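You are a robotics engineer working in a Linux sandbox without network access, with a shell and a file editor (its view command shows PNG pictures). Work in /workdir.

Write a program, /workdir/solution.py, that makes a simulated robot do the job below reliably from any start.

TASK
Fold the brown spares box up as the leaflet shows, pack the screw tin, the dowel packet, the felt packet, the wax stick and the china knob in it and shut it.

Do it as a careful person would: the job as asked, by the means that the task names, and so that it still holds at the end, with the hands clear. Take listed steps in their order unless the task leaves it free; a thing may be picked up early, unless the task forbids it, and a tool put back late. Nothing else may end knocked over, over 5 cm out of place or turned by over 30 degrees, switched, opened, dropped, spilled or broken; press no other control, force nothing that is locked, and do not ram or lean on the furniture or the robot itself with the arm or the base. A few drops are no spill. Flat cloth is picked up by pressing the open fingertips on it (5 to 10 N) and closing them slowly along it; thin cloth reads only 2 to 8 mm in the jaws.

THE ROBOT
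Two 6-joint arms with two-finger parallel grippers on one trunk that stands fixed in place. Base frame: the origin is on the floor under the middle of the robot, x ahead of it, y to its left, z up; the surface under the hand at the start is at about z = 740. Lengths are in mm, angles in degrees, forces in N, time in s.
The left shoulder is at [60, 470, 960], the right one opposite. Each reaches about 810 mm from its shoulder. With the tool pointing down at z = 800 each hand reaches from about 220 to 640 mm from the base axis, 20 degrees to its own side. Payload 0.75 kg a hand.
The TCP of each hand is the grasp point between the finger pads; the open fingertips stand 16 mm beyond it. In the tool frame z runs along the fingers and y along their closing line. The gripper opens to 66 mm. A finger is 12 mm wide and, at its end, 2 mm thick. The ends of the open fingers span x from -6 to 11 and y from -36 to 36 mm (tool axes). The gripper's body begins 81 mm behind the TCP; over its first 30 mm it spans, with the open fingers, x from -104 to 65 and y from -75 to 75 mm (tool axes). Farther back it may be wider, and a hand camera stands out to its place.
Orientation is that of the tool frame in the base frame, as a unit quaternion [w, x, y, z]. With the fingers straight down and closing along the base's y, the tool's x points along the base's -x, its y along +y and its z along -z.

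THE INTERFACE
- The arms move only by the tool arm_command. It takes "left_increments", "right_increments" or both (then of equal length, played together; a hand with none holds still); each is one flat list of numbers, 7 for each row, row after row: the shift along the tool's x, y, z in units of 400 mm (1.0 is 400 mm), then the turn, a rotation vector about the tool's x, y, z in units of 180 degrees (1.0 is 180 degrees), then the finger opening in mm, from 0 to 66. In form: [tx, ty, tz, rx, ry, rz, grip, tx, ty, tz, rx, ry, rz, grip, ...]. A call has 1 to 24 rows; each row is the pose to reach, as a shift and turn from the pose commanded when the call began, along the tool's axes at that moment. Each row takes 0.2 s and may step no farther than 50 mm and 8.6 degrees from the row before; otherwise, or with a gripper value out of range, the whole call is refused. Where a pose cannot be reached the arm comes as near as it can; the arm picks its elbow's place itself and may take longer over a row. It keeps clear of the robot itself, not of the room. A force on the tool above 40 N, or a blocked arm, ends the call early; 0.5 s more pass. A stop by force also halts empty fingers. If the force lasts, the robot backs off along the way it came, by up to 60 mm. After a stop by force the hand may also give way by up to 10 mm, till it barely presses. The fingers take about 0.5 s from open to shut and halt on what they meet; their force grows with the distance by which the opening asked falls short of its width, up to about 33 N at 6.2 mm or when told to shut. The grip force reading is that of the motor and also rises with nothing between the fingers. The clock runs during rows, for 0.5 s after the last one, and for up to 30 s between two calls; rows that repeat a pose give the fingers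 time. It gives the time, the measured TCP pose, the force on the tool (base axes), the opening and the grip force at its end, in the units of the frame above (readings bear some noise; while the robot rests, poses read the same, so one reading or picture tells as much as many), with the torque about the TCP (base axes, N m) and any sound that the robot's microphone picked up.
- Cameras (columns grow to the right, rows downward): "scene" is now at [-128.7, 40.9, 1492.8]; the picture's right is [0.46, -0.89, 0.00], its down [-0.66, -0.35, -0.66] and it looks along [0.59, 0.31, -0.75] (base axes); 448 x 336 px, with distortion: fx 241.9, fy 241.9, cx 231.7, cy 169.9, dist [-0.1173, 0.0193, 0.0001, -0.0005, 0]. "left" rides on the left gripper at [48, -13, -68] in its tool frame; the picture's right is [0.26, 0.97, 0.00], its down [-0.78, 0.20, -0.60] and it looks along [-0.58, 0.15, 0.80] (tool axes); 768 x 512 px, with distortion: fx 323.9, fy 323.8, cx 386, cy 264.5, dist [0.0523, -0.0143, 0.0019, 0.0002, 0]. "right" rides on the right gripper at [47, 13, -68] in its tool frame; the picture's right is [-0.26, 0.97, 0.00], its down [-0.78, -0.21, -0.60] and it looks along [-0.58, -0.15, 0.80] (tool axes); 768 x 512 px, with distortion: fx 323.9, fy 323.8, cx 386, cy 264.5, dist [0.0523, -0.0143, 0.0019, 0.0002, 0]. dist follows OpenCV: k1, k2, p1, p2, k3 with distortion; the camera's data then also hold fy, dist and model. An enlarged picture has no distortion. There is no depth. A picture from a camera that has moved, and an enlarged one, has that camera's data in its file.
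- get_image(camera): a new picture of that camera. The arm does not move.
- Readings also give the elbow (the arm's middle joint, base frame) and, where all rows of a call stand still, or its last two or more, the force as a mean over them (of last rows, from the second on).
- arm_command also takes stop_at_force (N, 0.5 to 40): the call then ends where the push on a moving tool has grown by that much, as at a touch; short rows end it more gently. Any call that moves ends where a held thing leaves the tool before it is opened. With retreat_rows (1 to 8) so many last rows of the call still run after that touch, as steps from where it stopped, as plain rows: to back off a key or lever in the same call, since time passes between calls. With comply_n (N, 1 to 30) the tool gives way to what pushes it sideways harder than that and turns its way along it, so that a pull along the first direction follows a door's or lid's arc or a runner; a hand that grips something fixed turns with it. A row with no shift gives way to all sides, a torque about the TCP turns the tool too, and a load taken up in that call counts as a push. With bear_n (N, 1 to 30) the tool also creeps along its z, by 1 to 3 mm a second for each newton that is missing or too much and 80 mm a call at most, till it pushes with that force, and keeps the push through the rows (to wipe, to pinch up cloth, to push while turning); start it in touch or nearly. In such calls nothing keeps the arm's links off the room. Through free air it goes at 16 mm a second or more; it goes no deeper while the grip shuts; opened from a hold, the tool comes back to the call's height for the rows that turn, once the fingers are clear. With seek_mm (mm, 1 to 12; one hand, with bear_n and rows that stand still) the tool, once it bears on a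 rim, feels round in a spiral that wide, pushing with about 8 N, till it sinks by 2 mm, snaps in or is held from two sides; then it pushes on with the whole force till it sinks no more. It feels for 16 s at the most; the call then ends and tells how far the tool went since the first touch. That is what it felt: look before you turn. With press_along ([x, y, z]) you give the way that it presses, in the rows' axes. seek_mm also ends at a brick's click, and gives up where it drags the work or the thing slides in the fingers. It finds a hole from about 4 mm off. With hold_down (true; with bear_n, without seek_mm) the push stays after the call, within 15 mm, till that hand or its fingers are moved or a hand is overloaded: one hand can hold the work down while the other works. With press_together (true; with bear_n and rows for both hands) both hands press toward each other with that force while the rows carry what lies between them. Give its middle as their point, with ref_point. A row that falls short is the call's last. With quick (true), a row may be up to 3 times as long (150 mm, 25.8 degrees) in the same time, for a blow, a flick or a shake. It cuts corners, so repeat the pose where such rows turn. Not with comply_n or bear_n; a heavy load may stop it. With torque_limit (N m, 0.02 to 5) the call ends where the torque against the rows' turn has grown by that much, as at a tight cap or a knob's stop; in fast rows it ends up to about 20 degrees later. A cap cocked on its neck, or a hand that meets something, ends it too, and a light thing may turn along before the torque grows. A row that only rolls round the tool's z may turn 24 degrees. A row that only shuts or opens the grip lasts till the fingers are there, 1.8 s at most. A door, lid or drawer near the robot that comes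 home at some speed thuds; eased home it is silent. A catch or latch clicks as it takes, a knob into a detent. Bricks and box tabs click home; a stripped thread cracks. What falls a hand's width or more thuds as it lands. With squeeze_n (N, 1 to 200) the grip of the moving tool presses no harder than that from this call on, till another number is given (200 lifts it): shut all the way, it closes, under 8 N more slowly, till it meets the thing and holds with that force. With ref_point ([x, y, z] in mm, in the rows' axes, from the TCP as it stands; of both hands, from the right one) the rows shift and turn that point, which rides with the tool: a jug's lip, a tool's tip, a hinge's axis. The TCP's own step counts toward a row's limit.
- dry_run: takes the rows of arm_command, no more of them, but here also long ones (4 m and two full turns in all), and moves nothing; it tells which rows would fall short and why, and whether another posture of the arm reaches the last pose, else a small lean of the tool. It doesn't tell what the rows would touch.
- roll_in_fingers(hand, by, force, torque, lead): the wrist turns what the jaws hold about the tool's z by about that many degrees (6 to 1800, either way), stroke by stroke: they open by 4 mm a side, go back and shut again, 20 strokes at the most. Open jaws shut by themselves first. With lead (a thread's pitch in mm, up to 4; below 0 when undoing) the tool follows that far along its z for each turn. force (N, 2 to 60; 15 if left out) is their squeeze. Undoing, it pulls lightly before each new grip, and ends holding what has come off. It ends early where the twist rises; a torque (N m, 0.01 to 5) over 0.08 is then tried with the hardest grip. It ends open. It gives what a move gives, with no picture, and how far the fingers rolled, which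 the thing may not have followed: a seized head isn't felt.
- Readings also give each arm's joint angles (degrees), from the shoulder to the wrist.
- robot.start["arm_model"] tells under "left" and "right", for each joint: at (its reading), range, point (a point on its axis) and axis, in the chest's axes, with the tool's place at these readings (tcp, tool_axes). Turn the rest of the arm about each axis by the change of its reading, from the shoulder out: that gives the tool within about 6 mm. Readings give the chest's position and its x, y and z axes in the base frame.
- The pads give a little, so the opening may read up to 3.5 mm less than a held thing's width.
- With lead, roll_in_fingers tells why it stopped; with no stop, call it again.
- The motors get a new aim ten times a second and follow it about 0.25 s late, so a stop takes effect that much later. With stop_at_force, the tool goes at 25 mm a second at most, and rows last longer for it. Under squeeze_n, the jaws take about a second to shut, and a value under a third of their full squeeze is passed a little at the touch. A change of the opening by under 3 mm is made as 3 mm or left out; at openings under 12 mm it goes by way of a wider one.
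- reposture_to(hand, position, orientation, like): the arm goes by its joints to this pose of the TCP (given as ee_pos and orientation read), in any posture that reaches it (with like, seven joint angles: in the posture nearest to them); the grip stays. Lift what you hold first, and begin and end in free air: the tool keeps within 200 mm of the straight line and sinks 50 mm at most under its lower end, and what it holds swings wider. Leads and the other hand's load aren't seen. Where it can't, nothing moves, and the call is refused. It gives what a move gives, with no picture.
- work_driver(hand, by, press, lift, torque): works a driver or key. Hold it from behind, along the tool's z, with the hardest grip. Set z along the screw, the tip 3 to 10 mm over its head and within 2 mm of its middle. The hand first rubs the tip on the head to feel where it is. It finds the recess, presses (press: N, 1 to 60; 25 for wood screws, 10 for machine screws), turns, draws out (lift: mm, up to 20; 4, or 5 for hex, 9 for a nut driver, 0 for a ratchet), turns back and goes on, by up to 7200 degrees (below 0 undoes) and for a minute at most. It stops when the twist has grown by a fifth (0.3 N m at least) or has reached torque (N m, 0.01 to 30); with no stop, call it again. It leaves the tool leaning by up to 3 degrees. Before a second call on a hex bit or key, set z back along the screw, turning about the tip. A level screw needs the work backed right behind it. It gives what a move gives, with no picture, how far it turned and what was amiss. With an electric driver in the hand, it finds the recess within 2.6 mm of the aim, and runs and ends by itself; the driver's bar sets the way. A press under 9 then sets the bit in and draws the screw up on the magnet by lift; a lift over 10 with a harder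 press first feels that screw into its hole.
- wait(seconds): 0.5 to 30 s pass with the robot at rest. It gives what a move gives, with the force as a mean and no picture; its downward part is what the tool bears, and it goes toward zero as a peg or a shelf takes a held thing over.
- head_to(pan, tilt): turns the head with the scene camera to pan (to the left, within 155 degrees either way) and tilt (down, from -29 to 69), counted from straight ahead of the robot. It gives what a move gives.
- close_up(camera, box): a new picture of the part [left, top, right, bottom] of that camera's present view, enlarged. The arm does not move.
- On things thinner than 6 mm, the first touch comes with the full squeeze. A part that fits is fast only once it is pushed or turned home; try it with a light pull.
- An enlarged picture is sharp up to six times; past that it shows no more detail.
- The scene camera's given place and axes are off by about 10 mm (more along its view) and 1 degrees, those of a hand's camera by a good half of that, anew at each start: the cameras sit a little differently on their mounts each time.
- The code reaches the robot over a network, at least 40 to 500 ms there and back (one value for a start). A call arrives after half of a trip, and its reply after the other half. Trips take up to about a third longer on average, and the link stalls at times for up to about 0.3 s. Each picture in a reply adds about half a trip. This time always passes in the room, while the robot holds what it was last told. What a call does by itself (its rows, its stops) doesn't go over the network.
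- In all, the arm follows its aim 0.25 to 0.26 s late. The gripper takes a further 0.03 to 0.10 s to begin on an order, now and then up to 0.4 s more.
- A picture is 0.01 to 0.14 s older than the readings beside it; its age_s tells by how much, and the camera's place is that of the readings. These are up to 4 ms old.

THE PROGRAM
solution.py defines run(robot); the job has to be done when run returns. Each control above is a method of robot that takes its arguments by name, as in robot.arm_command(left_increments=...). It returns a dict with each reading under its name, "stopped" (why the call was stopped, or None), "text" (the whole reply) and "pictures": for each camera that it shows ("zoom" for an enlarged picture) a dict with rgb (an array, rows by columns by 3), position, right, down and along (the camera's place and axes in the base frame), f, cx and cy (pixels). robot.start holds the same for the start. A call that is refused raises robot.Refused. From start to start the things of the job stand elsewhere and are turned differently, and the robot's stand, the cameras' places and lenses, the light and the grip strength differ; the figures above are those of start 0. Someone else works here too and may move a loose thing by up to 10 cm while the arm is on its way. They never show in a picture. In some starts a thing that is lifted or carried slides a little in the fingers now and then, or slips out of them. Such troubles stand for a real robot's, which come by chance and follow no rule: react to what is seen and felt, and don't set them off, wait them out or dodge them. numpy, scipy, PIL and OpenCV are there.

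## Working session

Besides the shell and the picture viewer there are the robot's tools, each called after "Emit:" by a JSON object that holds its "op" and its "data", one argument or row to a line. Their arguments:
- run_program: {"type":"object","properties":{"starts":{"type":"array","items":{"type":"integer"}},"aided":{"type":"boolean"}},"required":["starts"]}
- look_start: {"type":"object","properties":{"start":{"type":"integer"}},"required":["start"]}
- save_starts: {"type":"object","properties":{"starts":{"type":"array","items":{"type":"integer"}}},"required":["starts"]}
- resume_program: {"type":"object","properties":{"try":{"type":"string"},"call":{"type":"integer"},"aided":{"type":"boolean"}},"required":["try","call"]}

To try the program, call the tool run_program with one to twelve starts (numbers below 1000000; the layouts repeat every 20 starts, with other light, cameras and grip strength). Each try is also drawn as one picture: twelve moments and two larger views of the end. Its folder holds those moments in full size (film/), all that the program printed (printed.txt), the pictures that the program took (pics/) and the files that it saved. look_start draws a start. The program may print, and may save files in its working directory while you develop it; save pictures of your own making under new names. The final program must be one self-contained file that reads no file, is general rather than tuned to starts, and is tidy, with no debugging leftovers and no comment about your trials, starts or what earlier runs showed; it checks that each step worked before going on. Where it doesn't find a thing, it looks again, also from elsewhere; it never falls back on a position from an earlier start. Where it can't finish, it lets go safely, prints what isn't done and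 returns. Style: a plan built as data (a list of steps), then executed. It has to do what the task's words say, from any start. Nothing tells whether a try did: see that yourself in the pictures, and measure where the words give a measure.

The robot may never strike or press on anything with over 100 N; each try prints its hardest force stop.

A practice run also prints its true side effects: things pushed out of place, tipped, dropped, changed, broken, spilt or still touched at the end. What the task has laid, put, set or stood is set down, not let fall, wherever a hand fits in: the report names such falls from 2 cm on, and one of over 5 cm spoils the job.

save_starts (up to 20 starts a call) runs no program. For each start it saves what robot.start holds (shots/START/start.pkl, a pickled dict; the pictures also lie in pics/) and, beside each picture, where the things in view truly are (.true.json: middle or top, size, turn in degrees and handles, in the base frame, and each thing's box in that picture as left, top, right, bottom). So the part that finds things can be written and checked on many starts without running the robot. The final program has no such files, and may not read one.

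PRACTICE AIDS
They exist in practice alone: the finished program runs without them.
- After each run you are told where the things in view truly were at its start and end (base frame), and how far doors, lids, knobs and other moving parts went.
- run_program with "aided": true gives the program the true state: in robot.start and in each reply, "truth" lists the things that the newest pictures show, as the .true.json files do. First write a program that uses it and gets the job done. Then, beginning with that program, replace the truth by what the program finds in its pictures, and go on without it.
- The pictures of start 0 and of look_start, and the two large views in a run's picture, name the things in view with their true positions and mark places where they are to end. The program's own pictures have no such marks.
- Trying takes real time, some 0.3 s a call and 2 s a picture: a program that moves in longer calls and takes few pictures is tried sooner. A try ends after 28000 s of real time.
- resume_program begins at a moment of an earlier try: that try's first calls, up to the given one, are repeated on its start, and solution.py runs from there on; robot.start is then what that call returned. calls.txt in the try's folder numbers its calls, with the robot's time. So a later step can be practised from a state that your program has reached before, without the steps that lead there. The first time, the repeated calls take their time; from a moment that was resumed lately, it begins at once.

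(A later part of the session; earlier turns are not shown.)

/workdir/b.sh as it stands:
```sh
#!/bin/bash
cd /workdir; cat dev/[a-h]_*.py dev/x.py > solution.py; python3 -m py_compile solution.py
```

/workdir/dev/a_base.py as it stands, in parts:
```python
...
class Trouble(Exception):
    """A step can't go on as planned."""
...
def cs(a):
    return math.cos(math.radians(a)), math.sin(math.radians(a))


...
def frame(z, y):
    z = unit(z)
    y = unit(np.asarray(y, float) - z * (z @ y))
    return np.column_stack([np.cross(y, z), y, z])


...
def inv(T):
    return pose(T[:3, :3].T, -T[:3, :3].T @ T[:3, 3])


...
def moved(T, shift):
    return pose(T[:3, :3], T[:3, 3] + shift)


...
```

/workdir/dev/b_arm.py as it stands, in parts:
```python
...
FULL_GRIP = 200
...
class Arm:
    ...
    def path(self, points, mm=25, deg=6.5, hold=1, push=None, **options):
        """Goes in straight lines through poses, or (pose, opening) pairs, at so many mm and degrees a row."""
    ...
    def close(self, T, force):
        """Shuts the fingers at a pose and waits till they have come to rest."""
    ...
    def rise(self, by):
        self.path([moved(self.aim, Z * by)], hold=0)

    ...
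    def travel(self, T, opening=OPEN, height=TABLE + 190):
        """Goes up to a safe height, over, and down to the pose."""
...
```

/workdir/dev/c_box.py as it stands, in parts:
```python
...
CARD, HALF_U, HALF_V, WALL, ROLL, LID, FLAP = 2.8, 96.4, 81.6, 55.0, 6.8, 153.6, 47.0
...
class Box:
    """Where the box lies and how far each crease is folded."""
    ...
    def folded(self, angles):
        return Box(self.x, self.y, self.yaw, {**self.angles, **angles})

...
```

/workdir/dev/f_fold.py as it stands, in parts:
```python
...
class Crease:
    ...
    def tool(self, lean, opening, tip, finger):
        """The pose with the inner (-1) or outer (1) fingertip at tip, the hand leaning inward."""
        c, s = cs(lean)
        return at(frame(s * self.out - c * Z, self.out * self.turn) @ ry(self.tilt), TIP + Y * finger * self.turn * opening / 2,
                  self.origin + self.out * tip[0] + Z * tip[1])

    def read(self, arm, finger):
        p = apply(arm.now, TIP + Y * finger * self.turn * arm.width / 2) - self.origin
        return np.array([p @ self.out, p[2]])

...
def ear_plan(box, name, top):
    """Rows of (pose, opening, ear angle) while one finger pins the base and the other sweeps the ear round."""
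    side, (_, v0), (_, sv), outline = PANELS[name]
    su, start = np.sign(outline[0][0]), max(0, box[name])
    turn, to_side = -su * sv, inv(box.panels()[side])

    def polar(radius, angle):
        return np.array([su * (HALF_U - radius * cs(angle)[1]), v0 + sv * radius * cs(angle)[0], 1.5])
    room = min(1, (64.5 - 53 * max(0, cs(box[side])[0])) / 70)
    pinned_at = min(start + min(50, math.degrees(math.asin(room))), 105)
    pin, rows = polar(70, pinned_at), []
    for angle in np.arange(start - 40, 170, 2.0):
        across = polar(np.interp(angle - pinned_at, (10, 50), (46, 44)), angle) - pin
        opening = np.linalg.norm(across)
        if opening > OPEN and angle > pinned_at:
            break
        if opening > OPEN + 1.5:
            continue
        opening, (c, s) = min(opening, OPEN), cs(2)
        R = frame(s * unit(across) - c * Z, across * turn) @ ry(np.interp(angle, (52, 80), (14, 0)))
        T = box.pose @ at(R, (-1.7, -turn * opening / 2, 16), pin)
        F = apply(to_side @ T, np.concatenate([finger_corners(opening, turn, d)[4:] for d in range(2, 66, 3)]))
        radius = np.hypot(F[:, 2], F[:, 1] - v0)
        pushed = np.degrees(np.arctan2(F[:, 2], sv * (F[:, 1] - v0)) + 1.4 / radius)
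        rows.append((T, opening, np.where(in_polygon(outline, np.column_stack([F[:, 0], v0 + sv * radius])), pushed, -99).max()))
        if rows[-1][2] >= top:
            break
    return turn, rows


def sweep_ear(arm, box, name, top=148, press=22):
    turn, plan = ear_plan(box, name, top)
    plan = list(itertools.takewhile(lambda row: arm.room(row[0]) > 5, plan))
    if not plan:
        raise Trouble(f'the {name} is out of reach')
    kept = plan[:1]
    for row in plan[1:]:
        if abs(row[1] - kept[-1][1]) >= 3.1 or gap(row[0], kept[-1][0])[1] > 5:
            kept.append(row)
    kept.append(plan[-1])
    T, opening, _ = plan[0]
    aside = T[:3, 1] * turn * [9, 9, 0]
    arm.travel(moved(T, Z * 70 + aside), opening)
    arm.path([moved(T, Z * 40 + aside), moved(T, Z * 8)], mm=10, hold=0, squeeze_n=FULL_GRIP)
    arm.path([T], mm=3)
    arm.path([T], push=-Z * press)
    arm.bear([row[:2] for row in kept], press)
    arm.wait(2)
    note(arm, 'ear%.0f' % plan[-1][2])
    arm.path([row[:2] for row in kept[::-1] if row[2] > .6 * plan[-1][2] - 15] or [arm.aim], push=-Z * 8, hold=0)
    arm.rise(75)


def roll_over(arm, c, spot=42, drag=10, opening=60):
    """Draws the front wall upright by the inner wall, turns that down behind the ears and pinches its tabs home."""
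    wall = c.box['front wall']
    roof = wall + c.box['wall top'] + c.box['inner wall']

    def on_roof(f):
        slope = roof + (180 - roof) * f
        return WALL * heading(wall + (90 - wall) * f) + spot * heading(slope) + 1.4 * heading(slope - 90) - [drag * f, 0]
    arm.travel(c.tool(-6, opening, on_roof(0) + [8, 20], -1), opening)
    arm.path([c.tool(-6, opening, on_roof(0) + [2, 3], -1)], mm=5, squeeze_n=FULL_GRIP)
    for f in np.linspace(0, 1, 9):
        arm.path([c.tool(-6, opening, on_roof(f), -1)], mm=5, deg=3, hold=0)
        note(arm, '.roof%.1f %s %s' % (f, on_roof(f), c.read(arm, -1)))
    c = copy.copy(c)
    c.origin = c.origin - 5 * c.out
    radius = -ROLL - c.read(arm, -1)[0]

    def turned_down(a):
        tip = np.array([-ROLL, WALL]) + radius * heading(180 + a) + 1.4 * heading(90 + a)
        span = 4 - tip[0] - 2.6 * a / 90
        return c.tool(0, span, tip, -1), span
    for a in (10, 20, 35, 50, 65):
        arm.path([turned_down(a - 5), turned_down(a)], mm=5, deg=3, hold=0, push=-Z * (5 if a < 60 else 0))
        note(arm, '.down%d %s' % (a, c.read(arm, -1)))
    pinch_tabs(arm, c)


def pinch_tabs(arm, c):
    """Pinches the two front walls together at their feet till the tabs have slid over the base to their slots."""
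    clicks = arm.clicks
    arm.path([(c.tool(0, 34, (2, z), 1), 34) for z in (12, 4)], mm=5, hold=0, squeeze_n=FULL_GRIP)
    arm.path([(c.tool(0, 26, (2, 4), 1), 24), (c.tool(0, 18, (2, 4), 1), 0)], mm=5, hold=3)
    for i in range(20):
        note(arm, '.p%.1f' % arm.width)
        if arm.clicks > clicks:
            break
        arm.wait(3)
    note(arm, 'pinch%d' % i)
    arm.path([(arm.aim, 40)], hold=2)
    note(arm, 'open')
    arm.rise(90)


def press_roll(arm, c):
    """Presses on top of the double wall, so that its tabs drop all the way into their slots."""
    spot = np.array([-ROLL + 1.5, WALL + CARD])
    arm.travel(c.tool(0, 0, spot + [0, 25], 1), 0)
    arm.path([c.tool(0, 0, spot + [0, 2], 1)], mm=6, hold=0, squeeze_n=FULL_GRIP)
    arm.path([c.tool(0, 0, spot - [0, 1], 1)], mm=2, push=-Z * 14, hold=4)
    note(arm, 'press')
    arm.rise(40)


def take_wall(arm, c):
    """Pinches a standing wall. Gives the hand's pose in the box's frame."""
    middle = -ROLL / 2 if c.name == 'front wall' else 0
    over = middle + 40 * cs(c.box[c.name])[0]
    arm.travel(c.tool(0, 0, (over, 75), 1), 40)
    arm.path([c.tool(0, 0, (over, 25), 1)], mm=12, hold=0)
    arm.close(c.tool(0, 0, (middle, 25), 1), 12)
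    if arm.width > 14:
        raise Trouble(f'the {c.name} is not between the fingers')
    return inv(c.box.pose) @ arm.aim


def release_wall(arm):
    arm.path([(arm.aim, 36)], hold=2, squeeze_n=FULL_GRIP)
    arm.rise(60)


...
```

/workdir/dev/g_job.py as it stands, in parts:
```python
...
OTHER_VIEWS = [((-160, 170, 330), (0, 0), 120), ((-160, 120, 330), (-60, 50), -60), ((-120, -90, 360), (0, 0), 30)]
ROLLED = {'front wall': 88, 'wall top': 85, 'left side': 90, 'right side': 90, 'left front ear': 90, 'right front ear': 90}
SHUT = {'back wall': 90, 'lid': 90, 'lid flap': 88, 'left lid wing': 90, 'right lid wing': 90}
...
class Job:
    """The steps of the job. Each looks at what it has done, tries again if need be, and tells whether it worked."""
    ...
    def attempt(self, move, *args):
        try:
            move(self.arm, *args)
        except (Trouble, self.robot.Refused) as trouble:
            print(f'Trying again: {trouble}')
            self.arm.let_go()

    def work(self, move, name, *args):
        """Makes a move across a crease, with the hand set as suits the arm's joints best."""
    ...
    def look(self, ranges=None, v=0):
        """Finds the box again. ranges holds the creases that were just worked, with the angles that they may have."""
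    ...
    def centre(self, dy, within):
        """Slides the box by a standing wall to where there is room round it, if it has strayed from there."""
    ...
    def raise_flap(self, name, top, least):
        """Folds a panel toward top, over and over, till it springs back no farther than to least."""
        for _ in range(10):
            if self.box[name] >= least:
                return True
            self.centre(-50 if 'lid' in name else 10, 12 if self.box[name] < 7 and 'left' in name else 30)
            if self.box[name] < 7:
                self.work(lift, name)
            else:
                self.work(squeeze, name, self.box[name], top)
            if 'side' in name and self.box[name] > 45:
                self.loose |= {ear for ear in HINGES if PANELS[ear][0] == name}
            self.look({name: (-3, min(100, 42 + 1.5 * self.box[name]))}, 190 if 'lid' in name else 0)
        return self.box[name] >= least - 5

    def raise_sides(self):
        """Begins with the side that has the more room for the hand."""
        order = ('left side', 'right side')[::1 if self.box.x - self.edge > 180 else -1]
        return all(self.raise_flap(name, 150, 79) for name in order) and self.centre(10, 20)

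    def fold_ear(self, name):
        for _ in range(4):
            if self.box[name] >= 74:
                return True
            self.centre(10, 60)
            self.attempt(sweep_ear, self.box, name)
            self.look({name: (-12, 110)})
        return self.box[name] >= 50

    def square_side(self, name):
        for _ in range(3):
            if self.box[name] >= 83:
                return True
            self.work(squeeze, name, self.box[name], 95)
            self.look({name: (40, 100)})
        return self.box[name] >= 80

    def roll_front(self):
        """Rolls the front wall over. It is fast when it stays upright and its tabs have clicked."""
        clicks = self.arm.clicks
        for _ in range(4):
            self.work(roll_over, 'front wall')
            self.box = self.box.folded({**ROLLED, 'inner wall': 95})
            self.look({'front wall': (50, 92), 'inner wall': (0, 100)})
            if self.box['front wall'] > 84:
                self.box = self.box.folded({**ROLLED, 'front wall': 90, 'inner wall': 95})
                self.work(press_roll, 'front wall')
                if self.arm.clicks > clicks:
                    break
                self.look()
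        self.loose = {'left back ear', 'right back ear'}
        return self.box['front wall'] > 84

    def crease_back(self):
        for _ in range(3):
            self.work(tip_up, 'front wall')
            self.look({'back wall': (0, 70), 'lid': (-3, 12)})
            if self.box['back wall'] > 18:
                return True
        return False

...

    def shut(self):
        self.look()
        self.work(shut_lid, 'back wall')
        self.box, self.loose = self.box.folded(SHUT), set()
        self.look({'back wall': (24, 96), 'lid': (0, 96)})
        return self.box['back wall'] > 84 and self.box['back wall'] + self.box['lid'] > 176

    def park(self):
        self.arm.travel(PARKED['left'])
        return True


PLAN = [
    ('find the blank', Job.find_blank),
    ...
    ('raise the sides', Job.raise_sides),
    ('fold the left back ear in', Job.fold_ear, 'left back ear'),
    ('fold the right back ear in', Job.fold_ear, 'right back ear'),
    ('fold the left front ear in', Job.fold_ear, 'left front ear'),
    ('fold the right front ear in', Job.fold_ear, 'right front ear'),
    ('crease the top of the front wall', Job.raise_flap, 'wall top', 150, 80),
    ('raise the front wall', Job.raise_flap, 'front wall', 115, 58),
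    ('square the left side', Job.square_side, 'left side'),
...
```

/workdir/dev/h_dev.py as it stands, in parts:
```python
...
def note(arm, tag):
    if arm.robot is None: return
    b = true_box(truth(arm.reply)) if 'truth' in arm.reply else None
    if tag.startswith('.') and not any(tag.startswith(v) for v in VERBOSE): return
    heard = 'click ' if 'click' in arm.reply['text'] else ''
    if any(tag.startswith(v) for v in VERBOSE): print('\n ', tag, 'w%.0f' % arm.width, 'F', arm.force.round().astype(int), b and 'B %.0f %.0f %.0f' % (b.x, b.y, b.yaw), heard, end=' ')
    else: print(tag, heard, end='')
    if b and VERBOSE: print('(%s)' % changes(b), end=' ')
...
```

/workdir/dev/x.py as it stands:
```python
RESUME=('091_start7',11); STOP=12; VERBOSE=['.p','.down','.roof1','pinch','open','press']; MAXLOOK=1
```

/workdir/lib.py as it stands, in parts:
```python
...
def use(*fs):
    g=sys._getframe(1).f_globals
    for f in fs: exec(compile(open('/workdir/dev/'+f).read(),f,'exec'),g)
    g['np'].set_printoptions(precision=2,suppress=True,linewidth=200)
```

```bash
cd /workdir && python3 - <<'E'
s=open('dev/f_fold.py').read()
a=s.index("def pinch_tabs"); b=s.index("def press_roll")
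s=s[:a]+'''def pinch_tabs(arm, c):
    """Pinches the two front walls together at their feet till the tabs click into their slots."""
    clicks = arm.clicks
    arm.path([(c.tool(0, 34, (2, z), 1), 34) for z in (12, 4)], mm=5, hold=0, squeeze_n=FULL_GRIP)
    arm.path([(c.tool(0, 26, (2, 4), 1), 24), (c.tool(0, 18, (2, 4), 1), 0)], mm=5, hold=3)
    for i in range(20):
        note(arm, '.p%.1f' % arm.width)
        if arm.clicks > clicks:
            break
        arm.path([arm.aim], hold=12, squeeze_n=6 if arm.width < 10 else FULL_GRIP)
    note(arm, 'pinch%d' % i)
    arm.path([(arm.aim, 40)], hold=2, squeeze_n=FULL_GRIP)
    note(arm, 'open')
    arm.rise(90)


def pinch_again(arm, c):
    arm.travel(c.tool(0, 56, (4, 75), 1), 56)
    arm.path([c.tool(0, 56, (4, 14), 1)], mm=10, hold=0)
    pinch_tabs(arm, c)


'''+s[b:]
s=s.replace("""    for f in np.linspace(0, 1, 9):
        arm.path([c.tool(-6, opening, on_roof(f), -1)], mm=5, deg=3, hold=0)
        note(arm, '.roof%.1f %s %s' % (f, on_roof(f), c.read(arm, -1)))
""","""    arm.path([c.tool(-6, opening, on_roof(f), -1) for f in np.linspace(0, 1, 9)], mm=5, deg=3, hold=0)
    note(arm, '.roof')
""")
s=s.replace("def sweep_ear(arm, box, name, top=148, press=22):","def sweep_ear(arm, box, name, top, press=22):")
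s=s.replace("aside = T[:3, 1] * turn * [9, 9, 0]","aside = T[:3, 1] * turn * [1, 1, 0] * (10 - .9 * min(0, box[name]))")
s=s.replace("moved(T, Z * 40 + aside), moved(T, Z * 8)]","moved(T, Z * 32 + aside), moved(T, Z * 8)]")
open('dev/f_fold.py','w').write(s)

s=open('dev/g_job.py').read()
s=s.replace("self.work(squeeze, name, self.box[name], top)","self.work(squeeze, name, self.box[name], top + 6 * (self.box[name] > least - 6))")
s=s.replace("self.raise_flap(name, 150, 79)","self.raise_flap(name, 156, 85)")
s=s.replace("""    def fold_ear(self, name):
        for _ in range(4):
            if self.box[name] >= 74:
                return True
            self.centre(10, 60)
            self.attempt(sweep_ear, self.box, name)
            self.look({name: (-12, 110)})
        return self.box[name] >= 50
""","""    def fold_ear(self, name, top, least):
        for _ in range(4):
            if self.box[name] >= least:
                return True
            self.centre(10, 60)
            self.attempt(sweep_ear, self.box, name, top)
            self.look({name: (-24, 99)})
        return self.box[name] >= 50
""")
s=s.replace("'left back ear'),\n    ('fold the right back ear in', Job.fold_ear, 'right back ear'),","'left back ear', 148, 74),\n    ('fold the right back ear in', Job.fold_ear, 'right back ear', 148, 74),")
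s=s.replace("Job.fold_ear, 'left front ear')","Job.fold_ear, 'left front ear', 106, 52)").replace("Job.fold_ear, 'right front ear')","Job.fold_ear, 'right front ear', 106, 52)")
s=s.replace("""        for _ in range(3):
            if self.box[name] >= 83:""","""        for _ in range(2):
            if self.box[name] >= 84:""")
a=s.index("    def roll_front"); b=s.index("    def crease_back")
s=s[:a]+'''    def roll_front(self):
        """Rolls the front wall over. It is fast when it stays upright and its tabs have clicked."""
        clicks = self.arm.clicks
        for _ in range(4):
            self.work(pinch_again if self.box['front wall'] > 82 else roll_over, 'front wall')
            self.box, self.loose = self.box.folded(ROLLED), {'left back ear', 'right back ear'}
            if self.arm.clicks == clicks:
                self.look({'front wall': (50, 92), 'inner wall': (0, 100), 'left side': (70, 92), 'right side': (70, 92)})
            else:
                self.look()
            if self.box['front wall'] > 82:
                self.box = self.box.folded(ROLLED)
                self.work(press_roll, 'front wall')
            if self.arm.clicks > clicks:
                return True
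        return False

'''+s[b:]
s=s.replace("ROLLED = {'front wall': 88, 'wall top': 85, 'left side': 90, 'right side': 90, 'left front ear': 90, 'right front ear': 90}",
 "ROLLED = dict.fromkeys(('front wall', 'wall top', 'inner wall', 'left side', 'right side', 'left front ear', 'right front ear'), 90)")
a=s.index("    def shut(self)"); b=s.index("    def park")
s=s[:a]+'''    def shut(self):
        self.look()
        for _ in range(3):
            flap = self.box['lid flap']
            self.work(shut_lid, 'back wall')
            self.box, self.loose = self.box.folded(SHUT), set()
            self.look({'back wall': (24, 96), 'lid': (0, 96)})
            if self.box['back wall'] > 84 and self.box['back wall'] + self.box['lid'] > 171:
                return True
            self.box = self.box.folded({'lid flap': flap})
        return False

'''+s[b:]
s=s.replace("""            self.centre(-50 if 'lid' in name else 10, 12 if""","""            self.centre(-50 if 'lid' in name else 10, 12 if""")
open('dev/g_job.py','w').write(s)
E
grep -n "inner wall'\] > 80" dev/g_job.py
echo "RESUME=None; STOP=12; VERBOSE=['.roof','.down2']" > dev/x.py; ./b.sh
```

```text
133:        walls = ['front wall'] if self.box['inner wall'] > 80 else [w for w in ('left side', 'right side') if self.box[w] > 58]
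```

Emit:
{"op": "run_program", "data": {
  "starts": [18,7],
  "aided": true
}}

```text
start 18: the program ran to its end; ended at 1823 s after 1286 calls; force stops 0; side effects: none; picture: runs/094_start18/film.png
truly, at the start (base frame, mm): brown spares box middle [489.0, 378.0, 741.0], turned 15.0 degrees; screw tin middle [372.0, -31.0, 753.0], turned 68.0 degrees; brown spares box inside top [489.0, 379.0, 743.0], turned 15.0 degrees; dowel packet middle [466.0, -43.0, 753.0], turned 74.0 degrees; felt packet middle [406.0, 47.0, 752.0], turned 60.0 degrees; wax stick middle [510.0, 65.0, 752.0], turned 63.0 degrees; china knob middle [433.0, 120.0, 756.0], turned 68.0 degrees; flat grey tray middle [446.0, 29.0, 745.0], turned 68.0 degrees; brown spares box left side middle [369.0, 346.0, 741.0], turned to 0.0 degrees (shut 90.0, open 0.0); brown spares box left front ear middle [397.0, 242.0, 741.0], turned to -0.0 degrees (shut 90.0, open 0.0); brown spares box front wall middle [517.0, 272.0, 741.0], turned to -0.0 degrees (shut 90.0, open 0.0); brown spares box left back ear middle [342.0, 450.0, 741.0], turned to 0.0 degrees (shut 90.0, open 0.0); brown spares box wall top middle [525.0, 242.0, 741.0], turned to -0.0 degrees (shut 90.0, open 0.0); brown spares box back wall middle [461.0, 483.0, 741.0], turned to -0.0 degrees (shut 90.0, open 0.0); brown spares box inner wall middle [533.0, 213.0, 741.0], turned to -0.0 degrees (shut 90.0, open 0.0); brown spares box right side middle [609.0, 410.0, 741.0], turned to 0.0 degrees (shut 90.0, open 0.0)
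truly, at the end (base frame, mm): brown spares box middle [448.0, 420.0, 742.0], turned 0.0 degrees; screw tin middle [372.0, -32.0, 753.0], turned 68.0 degrees; brown spares box inside top [448.0, 422.0, 743.0], turned 0.0 degrees; dowel packet middle [466.0, -43.0, 753.0], turned 74.0 degrees; felt packet middle [405.0, 46.0, 752.0], turned 60.0 degrees; wax stick middle [510.0, 64.0, 752.0], turned 63.0 degrees; china knob middle [433.0, 119.0, 756.0], turned 68.0 degrees; brown spares box inner wall middle [448.0, 325.0, 812.0], turned to 9.0 degrees (shut 90.0, open 0.0); brown spares box wall top middle [448.0, 306.0, 788.0], turned to 66.8 degrees (shut 90.0, open 0.0); brown spares box front wall middle [448.0, 322.0, 763.0], turned to 51.8 degrees (shut 90.0, open 0.0); brown spares box left front ear middle [380.0, 340.0, 770.0], turned to 85.9 degrees (shut 90.0, open 0.0); brown spares box right side middle [547.0, 420.0, 769.0], turned to 85.0 degrees (shut 90.0, open 0.0); brown spares box left side middle [351.0, 420.0, 769.0], turned to 88.2 degrees (shut 90.0, open 0.0); brown spares box right back ear middle [519.0, 504.0, 771.0], turned to 79.4 degrees (shut 90.0, open 0.0); flat grey tray middle [446.0, 28.0, 745.0], turned 68.0 degrees; box leaflet middle [758.0, 179.0, 873.0], turned -96.0 degrees
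truly, parts that move: brown spares box left side turns from 90 (shut) to 0 (open) degrees: 0 at the start, 0 to 151.9 on the way, 88.2 at the end; brown spares box left front ear turns from 90 (shut) to 0 (open) degrees: -0 at the start, -41 to 146.7 on the way, 85.9 at the end; brown spares box front wall turns from 90 (shut) to 0 (open) degrees: -0 at the start, -1.2 to 108.5 on the way, 51.8 at the end; brown spares box left back ear turns from 90 (shut) to 0 (open) degrees: 0 at the start, -41.3 to 147 on the way, 81.1 at the end; brown spares box wall top turns from 90 (shut) to 0 (open) degrees: -0 at the start, -0 to 142.2 on the way, 66.8 at the end; brown spares box back wall turns from 90 (shut) to 0 (open) degrees: -0 at the start, -0.2 to 0.2 on the way, 0 at the end; brown spares box inner wall turns from 90 (shut) to 0 (open) degrees: -0 at the start, -1.4 to 24.9 on the way, 9 at the end; brown spares box right side turns from 90 (shut) to 0 (open) degrees: 0 at the start, 0 to 148.6 on the way, 85 at the end

0@0 
1@1 calibrated 0.96 () 
2@56 e-4 () lifted (ls=48) >ls=21| sq76 (ls=79) >ls=40| [t0 m14]sq122 (ls=126) >ls=69| >| sq156 (ls=148 lfe=-32 lbe=-32) >ls=83 lfe=-11 lbe=-12 B+20+1+2| [t0 m12]sq162 (ls=152 lfe=-41 lbe=-41) >ls=85 lfe=-15 lbe=-16 B+18+1+0| >ls=90| [t0 m15]e-4 (ls=89 lfe=-17 lbe=-17) lifted (rs=5) >rs=4| e-5 () lifted (rs=53) >rs=25 B-10+1-1| sq82 (rs=85) >rs=45| sq155 (rs=142 rfe=-11 rbe=-12) >rs=82 B-9+1-0| >| sq161 (rs=149 rfe=-28 rbe=-28) >rs=89 rfe=-12 rbe=-12 B-20+1-1| 
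3@458 ear149 (rs=87 rfe=-12 lbe=147 rbe=-12) >ls=83 lbe=83| 
4@492 ear149 (ls=83 rs=83 lbe=83 rbe=144) >rs=75 rbe=82| 
5@526 ear109 (ls=92 rs=74 lfe=115 rbe=82) >lfe=63| 
6@559 ear108 (ls=85 rs=91 lfe=65 rfe=122) >rs=85 rfe=68| 
7@592 e-5 (rs=84 rfe=69) lifted (wt=3) >wt=1| e-5 () lifted (iw=3) >wt=9 B-2+16-0| >ls=90| sq57 (ls=90 wt=11) >wt=15 B-2+14-0| sq64 (wt=42 iw=24) >wt=22 ERR wt:22/15| sq73 (wt=51) >wt=33 ERR wt:33/24 iw:0/11| sq90 (wt=73) >wt=49 ERR wt:49/39 iw:0/12| > ERR wt:48/39 iw:0/12| sq149 (lfe=90 rfe=90 wt=142 iw=12) >wt=91 ERR wt:91/81 iw:0/12| 
8@863 e-4 (lfe=65 rfe=69 wt=81) lifted (ls=76 rs=76 fw=25 wt=94) >ls=77 rs=77 lfe=56 fw=17 B+0+14-0 ERR wt:91/82 iw:0/11| sq69 (ls=74 rs=74 lfe=92 rfe=92 fw=72 wt=71) >lfe=23 fw=24 wt=85 ERR lfe:23/65 fw:24/31 wt:85/71 iw:0/10| sq79 (lfe=104 rfe=104 fw=85 wt=62) >lfe=26 rfe=74 fw=44 wt=78 ERR lfe:26/72 wt:78/69 iw:0/10| sq114 (ls=62 rs=62 lfe=141 rfe=141 fw=106 wt=53 iw=8) >ls=73 rs=71 lfe=60 rfe=81 fw=56 wt=73 B+0+18-1 ERR lfe:60/79| >ls=90 lfe=90| sq121 (ls=88 rs=80 lfe=116 rfe=111 fw=91 wt=63) >rs=80 lfe=78 fw=53 B-1+32-2| >lfe=92| sq120 (rs=84 rfe=102) >rs=85 rfe=91 fw=53 B-1+32-1 ERR lfe:95/86 iw:0/10| >rfe=85 ERR iw:0/10| sq120 (lfe=109 wt=66) >lfe=84 fw=51 B-1+33-1| >lfe=93| sq114 () >fw=54 B-1+26-1| sq120 () >fw=53 B+0+32-2 ERR lfe:94/85| >| sq121 () >rfe=89 fw=52 B+0+33-1| FAILED raise the front wall

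start 7: the program ran to its end; ended at 982 s after 664 calls; force stops 0; side effects: none; picture: runs/094_start7/film.png
truly, at the start (base frame, mm): brown spares box middle [423.0, 401.0, 741.0], turned 30.0 degrees; screw tin middle [457.0, 99.0, 753.0], turned -93.0 degrees; brown spares box inside top [423.0, 403.0, 743.0], turned 30.0 degrees; dowel packet middle [363.0, 80.0, 753.0], turned -87.0 degrees; felt packet middle [450.0, 15.0, 752.0], turned -101.0 degrees; wax stick middle [357.0, -36.0, 752.0], turned -98.0 degrees; china knob middle [447.0, -63.0, 756.0], turned -93.0 degrees; brown spares box back wall middle [369.0, 496.0, 741.0], turned to -0.0 degrees (shut 90.0, open 0.0); brown spares box left back ear middle [262.0, 432.0, 741.0], turned to 0.0 degrees (shut 90.0, open 0.0); brown spares box left side middle [316.0, 339.0, 741.0], turned to 0.0 degrees (shut 90.0, open 0.0); brown spares box right back ear middle [477.0, 556.0, 741.0], turned to 0.0 degrees (shut 90.0, open 0.0); brown spares box right side middle [531.0, 463.0, 741.0], turned to -0.0 degrees (shut 90.0, open 0.0); brown spares box lid middle [317.0, 586.0, 741.0], turned to -0.0 degrees (shut 90.0, open 0.0); brown spares box front wall middle [478.0, 306.0, 741.0], turned to -0.0 degrees (shut 90.0, open 0.0); brown spares box left lid wing middle [217.0, 532.0, 741.0], turned to 0.0 degrees (shut 90.0, open 0.0); brown spares box left front ear middle [370.0, 246.0, 741.0], turned to -0.0 degrees (shut 90.0, open 0.0)
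truly, at the end (base frame, mm): brown spares box middle [498.0, 405.0, 742.0], turned 9.0 degrees; screw tin middle [457.0, 99.0, 753.0], turned -93.0 degrees; brown spares box inside top [498.0, 407.0, 743.0], turned 9.0 degrees; dowel packet middle [363.0, 80.0, 753.0], turned -87.0 degrees; felt packet middle [450.0, 15.0, 752.0], turned -101.0 degrees; wax stick middle [357.0, -36.0, 752.0], turned -98.0 degrees; china knob middle [447.0, -63.0, 756.0], turned -93.0 degrees; brown spares box left front ear middle [441.0, 302.0, 770.0], turned to 60.1 degrees (shut 90.0, open 0.0); brown spares box right front ear middle [622.0, 316.0, 766.0], turned to -7.1 degrees (shut 90.0, open 0.0); brown spares box wall top middle [520.0, 267.0, 742.0], turned to 0.5 degrees (shut 90.0, open 0.0); brown spares box front wall middle [515.0, 297.0, 742.0], turned to -0.0 degrees (shut 90.0, open 0.0); brown spares box inner wall middle [525.0, 237.0, 742.0], turned to 0.0 degrees (shut 90.0, open 0.0); brown spares box right side middle [602.0, 421.0, 768.0], turned to 71.7 degrees (shut 90.0, open 0.0); box leaflet middle [752.0, 220.0, 873.0], turned -91.0 degrees; brown spares box left side middle [401.0, 390.0, 769.0], turned to 86.5 degrees (shut 90.0, open 0.0); brown spares box right back ear middle [562.0, 498.0, 777.0], turned to 82.3 degrees (shut 90.0, open 0.0)
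truly, parts that move: brown spares box back wall turns from 90 (shut) to 0 (open) degrees: -0 at the start, -0.6 to 0.1 on the way, -0 at the end; brown spares box left back ear turns from 90 (shut) to 0 (open) degrees: 0 at the start, -76.7 to 146.3 on the way, 84.2 at the end; brown spares box left side turns from 90 (shut) to 0 (open) degrees: 0 at the start, 0 to 160.6 on the way, 86.5 at the end; brown spares box right back ear turns from 90 (shut) to 0 (open) degrees: 0 at the start, -22 to 143.5 on the way, 82.3 at the end; brown spares box right side turns from 90 (shut) to 0 (open) degrees: -0 at the start, -0 to 146.2 on the way, 71.7 at the end; brown spares box lid turns from 90 (shut) to 0 (open) degrees: -0 at the start, -0 to 0.5 on the way, 0 at the end; brown spares box front wall turns from 90 (shut) to 0 (open) degrees: -0 at the start, -0.1 to 0.2 on the way, -0 at the end; brown spares box left lid wing turns from 90 (shut) to 0 (open) degrees: 0 at the start, 0 to 0.2 on the way, 0.2 at the end

0@0 
1@1 calibrated 0.76 () 
2@61 e-5 () lifted (rs=6) >rs=6 B-10-3-0| e-4 () lifted (rs=54) >rs=27 B-9-4+0| sq85 (rs=83) >rs=39 B-9-2-0| sq121 (rs=124) >rs=70| >| sq155 (rs=146 rfe=-22 rbe=-22) >rs=86 rfe=-8 rbe=-7 B-16+1-0| >| e-6 (rs=86 rfe=-7 rbe=-7) lifted (ls=50) >ls=23| sq79 (ls=79) >ls=39| sq122 (ls=125) >ls=70| [t0 m15]sq156 (ls=153 lfe=-54 lbe=-54) >ls=84 lfe=-25 lbe=-24 B+14+0+0| [t0 m11]sq161 (ls=161 lfe=-77 lbe=-77) >ls=94 lfe=-41 lbe=-40| >ls=90| 
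3@464 ear149 (ls=91 lfe=-40 lbe=124) >lbe=69 B+42-11+10| ear149 (ls=87 lbe=146) >ls=83 lbe=84| 
4@531 ear148 (ls=83 rs=80 lbe=84 rbe=143) >rs=73 rbe=82| 
5@567 ear109 (ls=92 rs=72 lfe=107 rbe=83) >lfe=60 B+14+9-0| 
6@600 Trying again: the right front ear is out of reach
>ls=86 rfe=-8| Trying again: the right front ear is out of reach
>rfe=-8| Trying again: the right front ear is out of reach
>rfe=-8| Trying again: the right front ear is out of reach
>rfe=-8| FAILED fold the right front ear in
```

```bash
cd /workdir && python3 - <<'E'
s=open('dev/f_fold.py').read()
s=s.replace("su, start = np.sign(outline[0][0]), max(0, box[name])","su, start = np.sign(outline[0][0]), box[name] + np.clip(-box[name], 0, 10)")
s=s.replace("(10 - .9 * min(0, box[name]))","(10 + .9 * np.clip(-box[name], 0, 10))")
a=s.index("def take_wall"); b=s.index("def release_wall")
s=s[:a]+'''def take_wall(arm, c):
    """Pinches a standing wall, leaving it at its slant. Gives the hand's pose in the box's frame."""
    slant = np.clip(c.box[c.name], 70, 90)
    middle = (-ROLL / 2 if c.name == 'front wall' else 0) + 25 * cs(slant)[0]
    over = middle + 15 * cs(c.box[c.name])[0]
    arm.travel(c.tool(0, 0, (over, 75), 1), 40)
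    arm.path([c.tool(0, 0, (over, 35), 1), c.tool(slant - 90, 0, (middle, 25), 1)], mm=12, hold=0)
    arm.close(arm.aim, 12)
    if arm.width > 14:
        raise Trouble(f'the {c.name} is not between the fingers')
    return inv(c.box.pose) @ arm.aim


'''+s[b:]
s=s.replace("""    arm.path([c.tool(-6, opening, on_roof(f), -1) for f in np.linspace(0, 1, 9)], mm=5, deg=3, hold=0)
    note(arm, '.roof')
""","""    for f in np.linspace(0, 1, 9):
        arm.path([c.tool(-6, opening, on_roof(f), -1)], mm=5, deg=3, hold=0)
        note(arm, '.roof%.1f' % f)
""")
open('dev/f_fold.py','w').write(s)
s=open('dev/g_job.py').read()
s=s.replace("self.raise_flap(name, 156, 85)","self.raise_flap(name, 160, 89)")
s=s.replace("top + 6 * (self.box[name] > least - 6)","top + 5 * (self.box[name] > least - 9)")
s=s.replace("'left front ear', 106, 52)","'left front ear', 148, 72)").replace("'right front ear', 106, 52)","'right front ear', 148, 72)")
s=s.replace("self.centre(10, 60)","self.centre(10, 35)").replace("(-24, 99)","(-51, 99)")
s=s.replace("'front wall', 115, 58)","'front wall', 115, 55)")
s=s.replace("""            if self.box[name] >= 84:""","""            if self.box[name] >= 87:""")
open('dev/g_job.py','w').write(s)
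E
cat > t25.py <<'E'
from off import *; use('f_fold.py')
for name in ('left back ear','left front ear'):
  for side in (94,85,72):
    out=''
    for e in (-45,-30,-20,-10,0,20,35,55):
        b=Box(450,400,0).folded({'left side':side,name:e}); t,rows=ear_plan(b,name,148)
        out+=' %d:%.0f..%.0f'%(e,max(rows[0][2],-99),rows[-1][2])
    print(name,side,out)
E
python3 t25.py; ./b.sh
```

```text
left back ear 94  -45:-48..120 -30:-34..136 -20:-24..149 -10:-14..148 0:-14..148 20:6..149 35:21..152 55:41..148
left back ear 85  -45:-46..117 -30:-30..130 -20:-20..140 -10:-10..149 0:-10..149 20:10..148 35:24..149 55:44..148
left back ear 72  -45:-46..113 -30:-25..120 -20:-13..127 -10:-3..133 0:-3..133 20:17..149 35:30..148 55:45..148
left front ear 94  -45:-48..120 -30:-34..136 -20:-24..149 -10:-14..148 0:-14..148 20:6..149 35:21..152 55:41..148
left front ear 85  -45:-46..117 -30:-30..130 -20:-20..140 -10:-10..149 0:-10..149 20:10..148 35:24..149 55:44..148
left front ear 72  -45:-46..113 -30:-25..120 -20:-13..127 -10:-3..133 0:-3..133 20:17..149 35:30..148 55:45..148
```

Emit:
{"op": "run_program", "data": {
  "starts": [18,7],
  "aided": true
}}

```text
start 18: the program ran to its end; ended at 1866 s after 1274 calls; force stops 0; side effects: none; picture: runs/095_start18/film.png
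truly, at the start (base frame, mm): brown spares box middle [489.0, 378.0, 741.0], turned 15.0 degrees; screw tin middle [372.0, -31.0, 753.0], turned 68.0 degrees; brown spares box inside top [489.0, 379.0, 743.0], turned 15.0 degrees; dowel packet middle [466.0, -43.0, 753.0], turned 74.0 degrees; felt packet middle [406.0, 47.0, 752.0], turned 60.0 degrees; wax stick middle [510.0, 65.0, 752.0], turned 63.0 degrees; china knob middle [433.0, 120.0, 756.0], turned 68.0 degrees; flat grey tray middle [446.0, 29.0, 745.0], turned 68.0 degrees; brown spares box left side middle [369.0, 346.0, 741.0], turned to 0.0 degrees (shut 90.0, open 0.0); brown spares box left front ear middle [397.0, 242.0, 741.0], turned to -0.0 degrees (shut 90.0, open 0.0); brown spares box front wall middle [517.0, 272.0, 741.0], turned to -0.0 degrees (shut 90.0, open 0.0); brown spares box left back ear middle [342.0, 450.0, 741.0], turned to 0.0 degrees (shut 90.0, open 0.0); brown spares box wall top middle [525.0, 242.0, 741.0], turned to -0.0 degrees (shut 90.0, open 0.0); brown spares box back wall middle [461.0, 483.0, 741.0], turned to -0.0 degrees (shut 90.0, open 0.0); brown spares box inner wall middle [533.0, 213.0, 741.0], turned to -0.0 degrees (shut 90.0, open 0.0); brown spares box right side middle [609.0, 410.0, 741.0], turned to 0.0 degrees (shut 90.0, open 0.0)
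truly, at the end (base frame, mm): brown spares box middle [447.0, 462.0, 742.0], turned -1.0 degrees; screw tin middle [373.0, -35.0, 753.0], turned 66.0 degrees; brown spares box inside top [447.0, 463.0, 743.0], turned -1.0 degrees; dowel packet middle [467.0, -50.0, 753.0], turned 72.0 degrees; felt packet middle [410.0, 41.0, 752.0], turned 58.0 degrees; wax stick middle [515.0, 56.0, 752.0], turned 61.0 degrees; china knob middle [440.0, 113.0, 756.0], turned 66.0 degrees; brown spares box wall top middle [446.0, 383.0, 796.0], turned to 94.8 degrees (shut 90.0, open 0.0); brown spares box front wall middle [446.0, 380.0, 769.0], turned to 89.5 degrees (shut 90.0, open 0.0); brown spares box inner wall middle [446.0, 387.0, 769.0], turned to 84.4 degrees (shut 90.0, open 0.0); brown spares box left side middle [351.0, 463.0, 769.0], turned to 91.4 degrees (shut 90.0, open 0.0); brown spares box right side middle [543.0, 460.0, 769.0], turned to 91.3 degrees (shut 90.0, open 0.0); brown spares box left back ear middle [381.0, 548.0, 768.0], turned to 75.6 degrees (shut 90.0, open 0.0); brown spares box right back ear middle [516.0, 545.0, 768.0], turned to 78.3 degrees (shut 90.0, open 0.0); brown spares box back wall middle [449.0, 571.0, 742.0], turned to -0.0 degrees (shut 90.0, open 0.0); brown spares box lid middle [450.0, 675.0, 741.0], turned to 0.0 degrees (shut 90.0, open 0.0)
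truly, parts that move: brown spares box left side turns from 90 (shut) to 0 (open) degrees: 0 at the start, 0 to 159.4 on the way, 91.4 at the end; brown spares box left front ear turns from 90 (shut) to 0 (open) degrees: -0 at the start, -73.7 to 152.3 on the way, 89.6 at the end; brown spares box front wall turns from 90 (shut) to 0 (open) degrees: -0 at the start, -0.8 to 110.8 on the way, 89.5 at the end; brown spares box left back ear turns from 90 (shut) to 0 (open) degrees: 0 at the start, -73.8 to 135.2 on the way, 75.6 at the end; brown spares box wall top turns from 90 (shut) to 0 (open) degrees: -0 at the start, -0.4 to 150.6 on the way, 94.8 at the end; brown spares box back wall turns from 90 (shut) to 0 (open) degrees: -0 at the start, -8.4 to 0.2 on the way, -0 at the end; brown spares box inner wall turns from 90 (shut) to 0 (open) degrees: -0 at the start, -3.2 to 108.3 on the way, 84.4 at the end; brown spares box right side turns from 90 (shut) to 0 (open) degrees: 0 at the start, 0 to 152.3 on the way, 91.3 at the end
rs=72) >rs=28| sq87 (rs=94) >rs=53| sq160 (rs=144 rfe=-16 rbe=-16) >rs=84 B-13+1-1| >| sq165 (rs=148 rfe=-28 rbe=-28) >rs=88 rfe=-10 rbe=-10 B-25+1-1| sq164 (rs=152 rfe=-42 rbe=-42) >rs=91 rfe=-17 rbe=-18 B-18+0-1| >| 
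3@529 ear69 (ls=102 rs=89 rfe=-17 lbe=39 rbe=-17 bw=-8 ld=6) >lbe=7 B+17-1+4| ear149 (ls=85 lbe=135 bw=-0 ld=0) >ls=85 lbe=77 B+15-7+5| 
4@596 >| ear147 (rs=81 lbe=77 rbe=140) >rs=81 rbe=80 B-14-7-3| 
5@652 ear123 (ls=92 lfe=121 rbe=80) >ls=90 lfe=68 B+4+9-2| ear150 (ls=86 lfe=146) >ls=82 lfe=84| 
6@718 ear140 (ls=82 rs=87 lfe=84 rfe=142) >rfe=80| 
7@753 e-5 (rs=83 rfe=81) lifted (wt=31 iw=14) >wt=11 B+0+10-0| sq58 (wt=45) >wt=21| sq71 (wt=59) >wt=31 B-1+9-0| >| sq84 (wt=82 iw=10) >wt=45| sq122 (wt=117) >wt=66| sq150 (lfe=93 rfe=93 wt=151) >wt=86| 
8@963 e-5 (lfe=84 rfe=81 wt=85 iw=2) lifted (fw=45 wt=91) >fw=22 B-1+12-0| sq76 (rfe=84 fw=61 wt=84) >fw=33 B-1+15-1| >| sq115 (ls=76 rs=76 lfe=141 rfe=141 fw=98 wt=70) >ls=78 rs=77 fw=52 wt=73 B-1+20-1| sq119 (ls=60 rs=60 lfe=148 rfe=148 fw=110 wt=54 iw=-2) >rs=73 lfe=89 rfe=89 fw=56 B-1+19-1| 
9@1116 sq95 (ls=92 rs=72 lfe=89 rfe=86 fw=57 wt=72) >ls=93| 
10@1144 sq94 (rs=92 rfe=89) >rs=91| 
11@1172 
  .roof0.0 w60 F [1 0 2] B 451 429 -1  (wt=74) 
  .roof0.1 w60 F [ 3 -2  0] B 451 429 -1  (fw=60 wt=78) 
  .roof0.2 w60 F [ 3 -2 -1] B 451 429 -1  (fw=64 wt=81) 
  .roof0.4 w60 F [ 3 -3 -1] B 451 430 -1  (wt=84) 
  .roof0.5 w60 F [ 4 -2 -1] B 451 431 -1  (fw=68 wt=88) 
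  .roof0.6 w60 F [ 2 -1  0] B 451 430 -1  (wt=90 iw=1) 
  .roof0.8 w60 F [ 2 -1  1] B 451 431 -1  (fw=73 wt=94) 
  .roof0.9 w60 F [ 0 -1  1] B 452 431 -1  (wt=98) 
  .roof1.0 w60 F [ 0 -2  4] B 452 439 -1  (fw=69 wt=88) 
  .down20 [-42.5  45.8] w56 F [ 1 -3 11] B 452 451 -1  (fw=57 wt=106) pinch19 (rs=89 fw=64 wt=52 iw=-3) open (fw=62 wt=68) >ls=92 rs=91 fw=55 wt=90 iw=0 B+5+25+1 ERR wt:90/69| 
  .roof0.0 w60 F [ 1 -1  2] B 456 455 -0  (fw=57 wt=90 iw=0) 
  .roof0.1 w60 F [ 4 -2  0] B 456 455 -0  (fw=60) 
  .roof0.2 w60 F [3 0 0] B 456 455 -0  (fw=64) 
  .roof0.4 w60 F [ 3 -1  0] B 456 455 -0  (fw=68) 
  .roof0.5 w60 F [ 3 -1  0] B 456 455 -0  (fw=71 wt=92) 
  .roof0.6 w60 F [ 2 -1 -1] B 456 456 -0  () 
  .roof0.8 w60 F [ 3 -2 -1] B 456 456 -0  (fw=74 wt=96) 
  .roof0.9 w60 F [ 2 -1  2] B 456 456 -0  () 
  .roof1.0 w60 F [ 2 -1  2] B 456 459 -1  (rfe=92 fw=78 iw=4) 
  .down20 [-43.   47.2] w51 F [-3  1 14] B 455 462 -1  (fw=81 wt=84 iw=30) pinch4 click (rfe=90 fw=90 wt=81 iw=100) open () >fw=90 iw=90 q0.62| press (wt=95 iw=84) 
12@1274

start 7: the program ran to its end; ended at 1877 s after 1232 calls; force stops 0; side effects: none; picture: runs/095_start7/film.png
truly, at the start (base frame, mm): brown spares box middle [423.0, 401.0, 741.0], turned 30.0 degrees; screw tin middle [457.0, 99.0, 753.0], turned -93.0 degrees; brown spares box inside top [423.0, 403.0, 743.0], turned 30.0 degrees; dowel packet middle [363.0, 80.0, 753.0], turned -87.0 degrees; felt packet middle [450.0, 15.0, 752.0], turned -101.0 degrees; wax stick middle [357.0, -36.0, 752.0], turned -98.0 degrees; china knob middle [447.0, -63.0, 756.0], turned -93.0 degrees; brown spares box back wall middle [369.0, 496.0, 741.0], turned to -0.0 degrees (shut 90.0, open 0.0); brown spares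 box left back ear middle [262.0, 432.0, 741.0], turned to 0.0 degrees (shut 90.0, open 0.0); brown spares box left side middle [316.0, 339.0, 741.0], turned to 0.0 degrees (shut 90.0, open 0.0); brown spares box right back ear middle [477.0, 556.0, 741.0], turned to 0.0 degrees (shut 90.0, open 0.0); brown spares box right side middle [531.0, 463.0, 741.0], turned to -0.0 degrees (shut 90.0, open 0.0); brown spares box lid middle [317.0, 586.0, 741.0], turned to -0.0 degrees (shut 90.0, open 0.0); brown spares box front wall middle [478.0, 306.0, 741.0], turned to -0.0 degrees (shut 90.0, open 0.0); brown spares box left lid wing middle [217.0, 532.0, 741.0], turned to 0.0 degrees (shut 90.0, open 0.0); brown spares box left front ear middle [370.0, 246.0, 741.0], turned to -0.0 degrees (shut 90.0, open 0.0)
truly, at the end (base frame, mm): brown spares box middle [445.0, 460.0, 742.0], turned -2.0 degrees; screw tin middle [457.0, 99.0, 753.0], turned -93.0 degrees; brown spares box inside top [445.0, 462.0, 743.0], turned -2.0 degrees; dowel packet middle [363.0, 80.0, 753.0], turned -87.0 degrees; felt packet middle [450.0, 15.0, 752.0], turned -101.0 degrees; wax stick middle [357.0, -36.0, 752.0], turned -98.0 degrees; china knob middle [447.0, -63.0, 756.0], turned -93.0 degrees; brown spares box wall top middle [442.0, 382.0, 796.0], turned to 94.8 degrees (shut 90.0, open 0.0); brown spares box front wall middle [442.0, 378.0, 769.0], turned to 89.5 degrees (shut 90.0, open 0.0); brown spares box inner wall middle [442.0, 385.0, 769.0], turned to 84.4 degrees (shut 90.0, open 0.0); brown spares box left side middle [350.0, 464.0, 769.0], turned to 91.3 degrees (shut 90.0, open 0.0); brown spares box right side middle [541.0, 456.0, 769.0], turned to 90.7 degrees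 (shut 90.0, open 0.0); brown spares box left back ear middle [382.0, 546.0, 768.0], turned to 81.0 degrees (shut 90.0, open 0.0); brown spares box right back ear middle [516.0, 542.0, 769.0], turned to 77.1 degrees (shut 90.0, open 0.0); brown spares box back wall middle [450.0, 569.0, 742.0], turned to -0.0 degrees (shut 90.0, open 0.0); brown spares box lid middle [455.0, 673.0, 741.0], turned to 0.0 degrees (shut 90.0, open 0.0)
truly, parts that move: brown spares box back wall turns from 90 (shut) to 0 (open) degrees: -0 at the start, -10.6 to 0.4 on the way, -0 at the end; brown spares box left back ear turns from 90 (shut) to 0 (open) degrees: 0 at the start, -67.1 to 144.8 on the way, 81 at the end; brown spares box left side turns from 90 (shut) to 0 (open) degrees: 0 at the start, 0 to 157.1 on the way, 91.3 at the end; brown spares box right back ear turns from 90 (shut) to 0 (open) degrees: 0 at the start, -43.6 to 138 on the way, 77.1 at the end; brown spares box right side turns from 90 (shut) to 0 (open) degrees: -0 at the start, -0 to 152.7 on the way, 90.7 at the end; brown spares box lid turns from 90 (shut) to 0 (open) degrees: -0 at the start, -0 to 8 on the way, 0 at the end; brown spares box front wall turns from 90 (shut) to 0 (open) degrees: -0 at the start, -0.9 to 110.3 on the way, 89.5 at the end; brown spares box left lid wing turns from 90 (shut) to 0 (open) degrees: 0 at the start, 0 to 0.4 on the way, 0.4 at the end

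0@0 
1@1 calibrated 0.77 () 
2@61 e-5 () lifted () >rs=1 B-9-3-0| e-5 () lifted (rs=18) >rs=18 B-13-5-1| sq71 (rs=65) >rs=35 B-12-4-0| sq121 (rs=123) >rs=69 B-9-3-1| [t0 m10]>| [t5 m25]sq160 (rs=149 rfe=-28 rbe=-29) >rs=88 rfe=-11 rbe=-11 B-16+0-1| [t5 m25]sq165 (rs=153 rfe=-43 rbe=-44) >rs=91 rfe=-20 rbe=-20 B-18-1-1| >| e-6 (rs=89 rfe=-20 rbe=-20) lifted (ls=49) >ls=22 B+9+0+1| sq77 (ls=78) >ls=44| sq122 (ls=123) >ls=69| [t0 m14]sq160 (ls=151 lfe=-39 lbe=-39) >ls=84 lfe=-15 lbe=-15 B+13+1-0| >ls=79| sq159 (ls=157 lfe=-67 lbe=-67) >ls=90 lfe=-34 lbe=-34 B+15-0-0| 
3@496 ear110 (ls=103 lfe=-35 lbe=44 bw=-11 ld=8) >lbe=12 B+30-5+8| >| ear148 (ls=84 lbe=144 bw=-0 ld=0) >ls=79 lbe=81| 
4@586 ear144 (rs=82 lbe=82 rbe=138) >rs=83 lfe=0 rbe=78 B-18-7-5 ERR lfe:0/-33| 
5@622 ear145 (rbe=78) >lfe=-34| ear126 (ls=90 lfe=130) >ls=87 lfe=74| 
6@692 ear139 (ls=87 rs=92 lfe=74 rfe=138) >rs=90 rfe=78 B+0+9+1| 
7@727 e-4 (rfe=79) lifted (wt=8) >wt=7 B+1+13-1| >| sq54 (wt=39 iw=14) >wt=18 B-3+8-0| sq67 (wt=52) >wt=22 B-3+8-1| sq73 (wt=59) >wt=33| sq90 (wt=82) >wt=46| >| sq122 (wt=120 iw=7) >wt=69| sq150 (rs=89 lfe=92 rfe=92 wt=150) >wt=87| 
8@996 e-5 (lfe=74 rfe=79 wt=86 iw=2) lifted (ls=80 rs=84 lfe=79 rfe=82 fw=48 wt=92) >ls=77 rs=86 fw=24 B-0+8-0| sq79 (lfe=95 rfe=90 fw=77 wt=78) >rs=82 fw=32 wt=79 B-4+8-1| sq114 (ls=76 rs=79 lfe=124 rfe=136 fw=96 wt=50 iw=-4) >lfe=94 rfe=82 fw=46 wt=72 ERR lfe:94/75| sq119 (ls=59 rs=59 lfe=149 rfe=149 fw=110 wt=58) >rs=74 lbe=85 fw=57 B+1+17-1| 
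9@1129 sq95 (ls=92 rs=73 lfe=89 rfe=87 fw=58 wt=72 iw=-1) >ls=88 rfe=88| 
10@1157 sq94 (rs=92) >ls=93 rs=91 rfe=91 lbe=81| 
11@1185 
  .roof0.0 w60 F [0 0 2] B 448 466 -1  () 
  .roof0.1 w60 F [ 3 -2 -1] B 448 466 -1  (fw=61 wt=79) 
  .roof0.2 w60 F [ 4 -2 -1] B 448 467 -1  (fw=64 wt=82) 
  .roof0.4 w60 F [ 3 -1 -1] B 448 469 -1  (fw=67 wt=85) 
  .roof0.5 w60 F [ 4 -2 -1] B 449 471 -1  () 
  .roof0.6 w60 F [ 1 -1  2] B 449 473 -1  (fw=71 wt=91) 
  .roof0.8 w60 F [0 0 2] B 449 475 -1  (fw=74) 
  .roof0.9 w60 F [1 0 2] B 449 475 -1  (fw=77 wt=96) 
  .roof1.0 w60 F [ 0 -1  2] B 449 475 -1  (wt=98) 
  .down20 [-43.8  47.4] w50 F [-2 -1 14] B 449 475 -1  (fw=80 wt=82 iw=32) pinch7 click (fw=90 iw=100) open () >lfe=90 fw=90 wt=90 iw=90 B+7+7+0 ERR wt:90/81| press (wt=95 iw=84) 
12@1232
```

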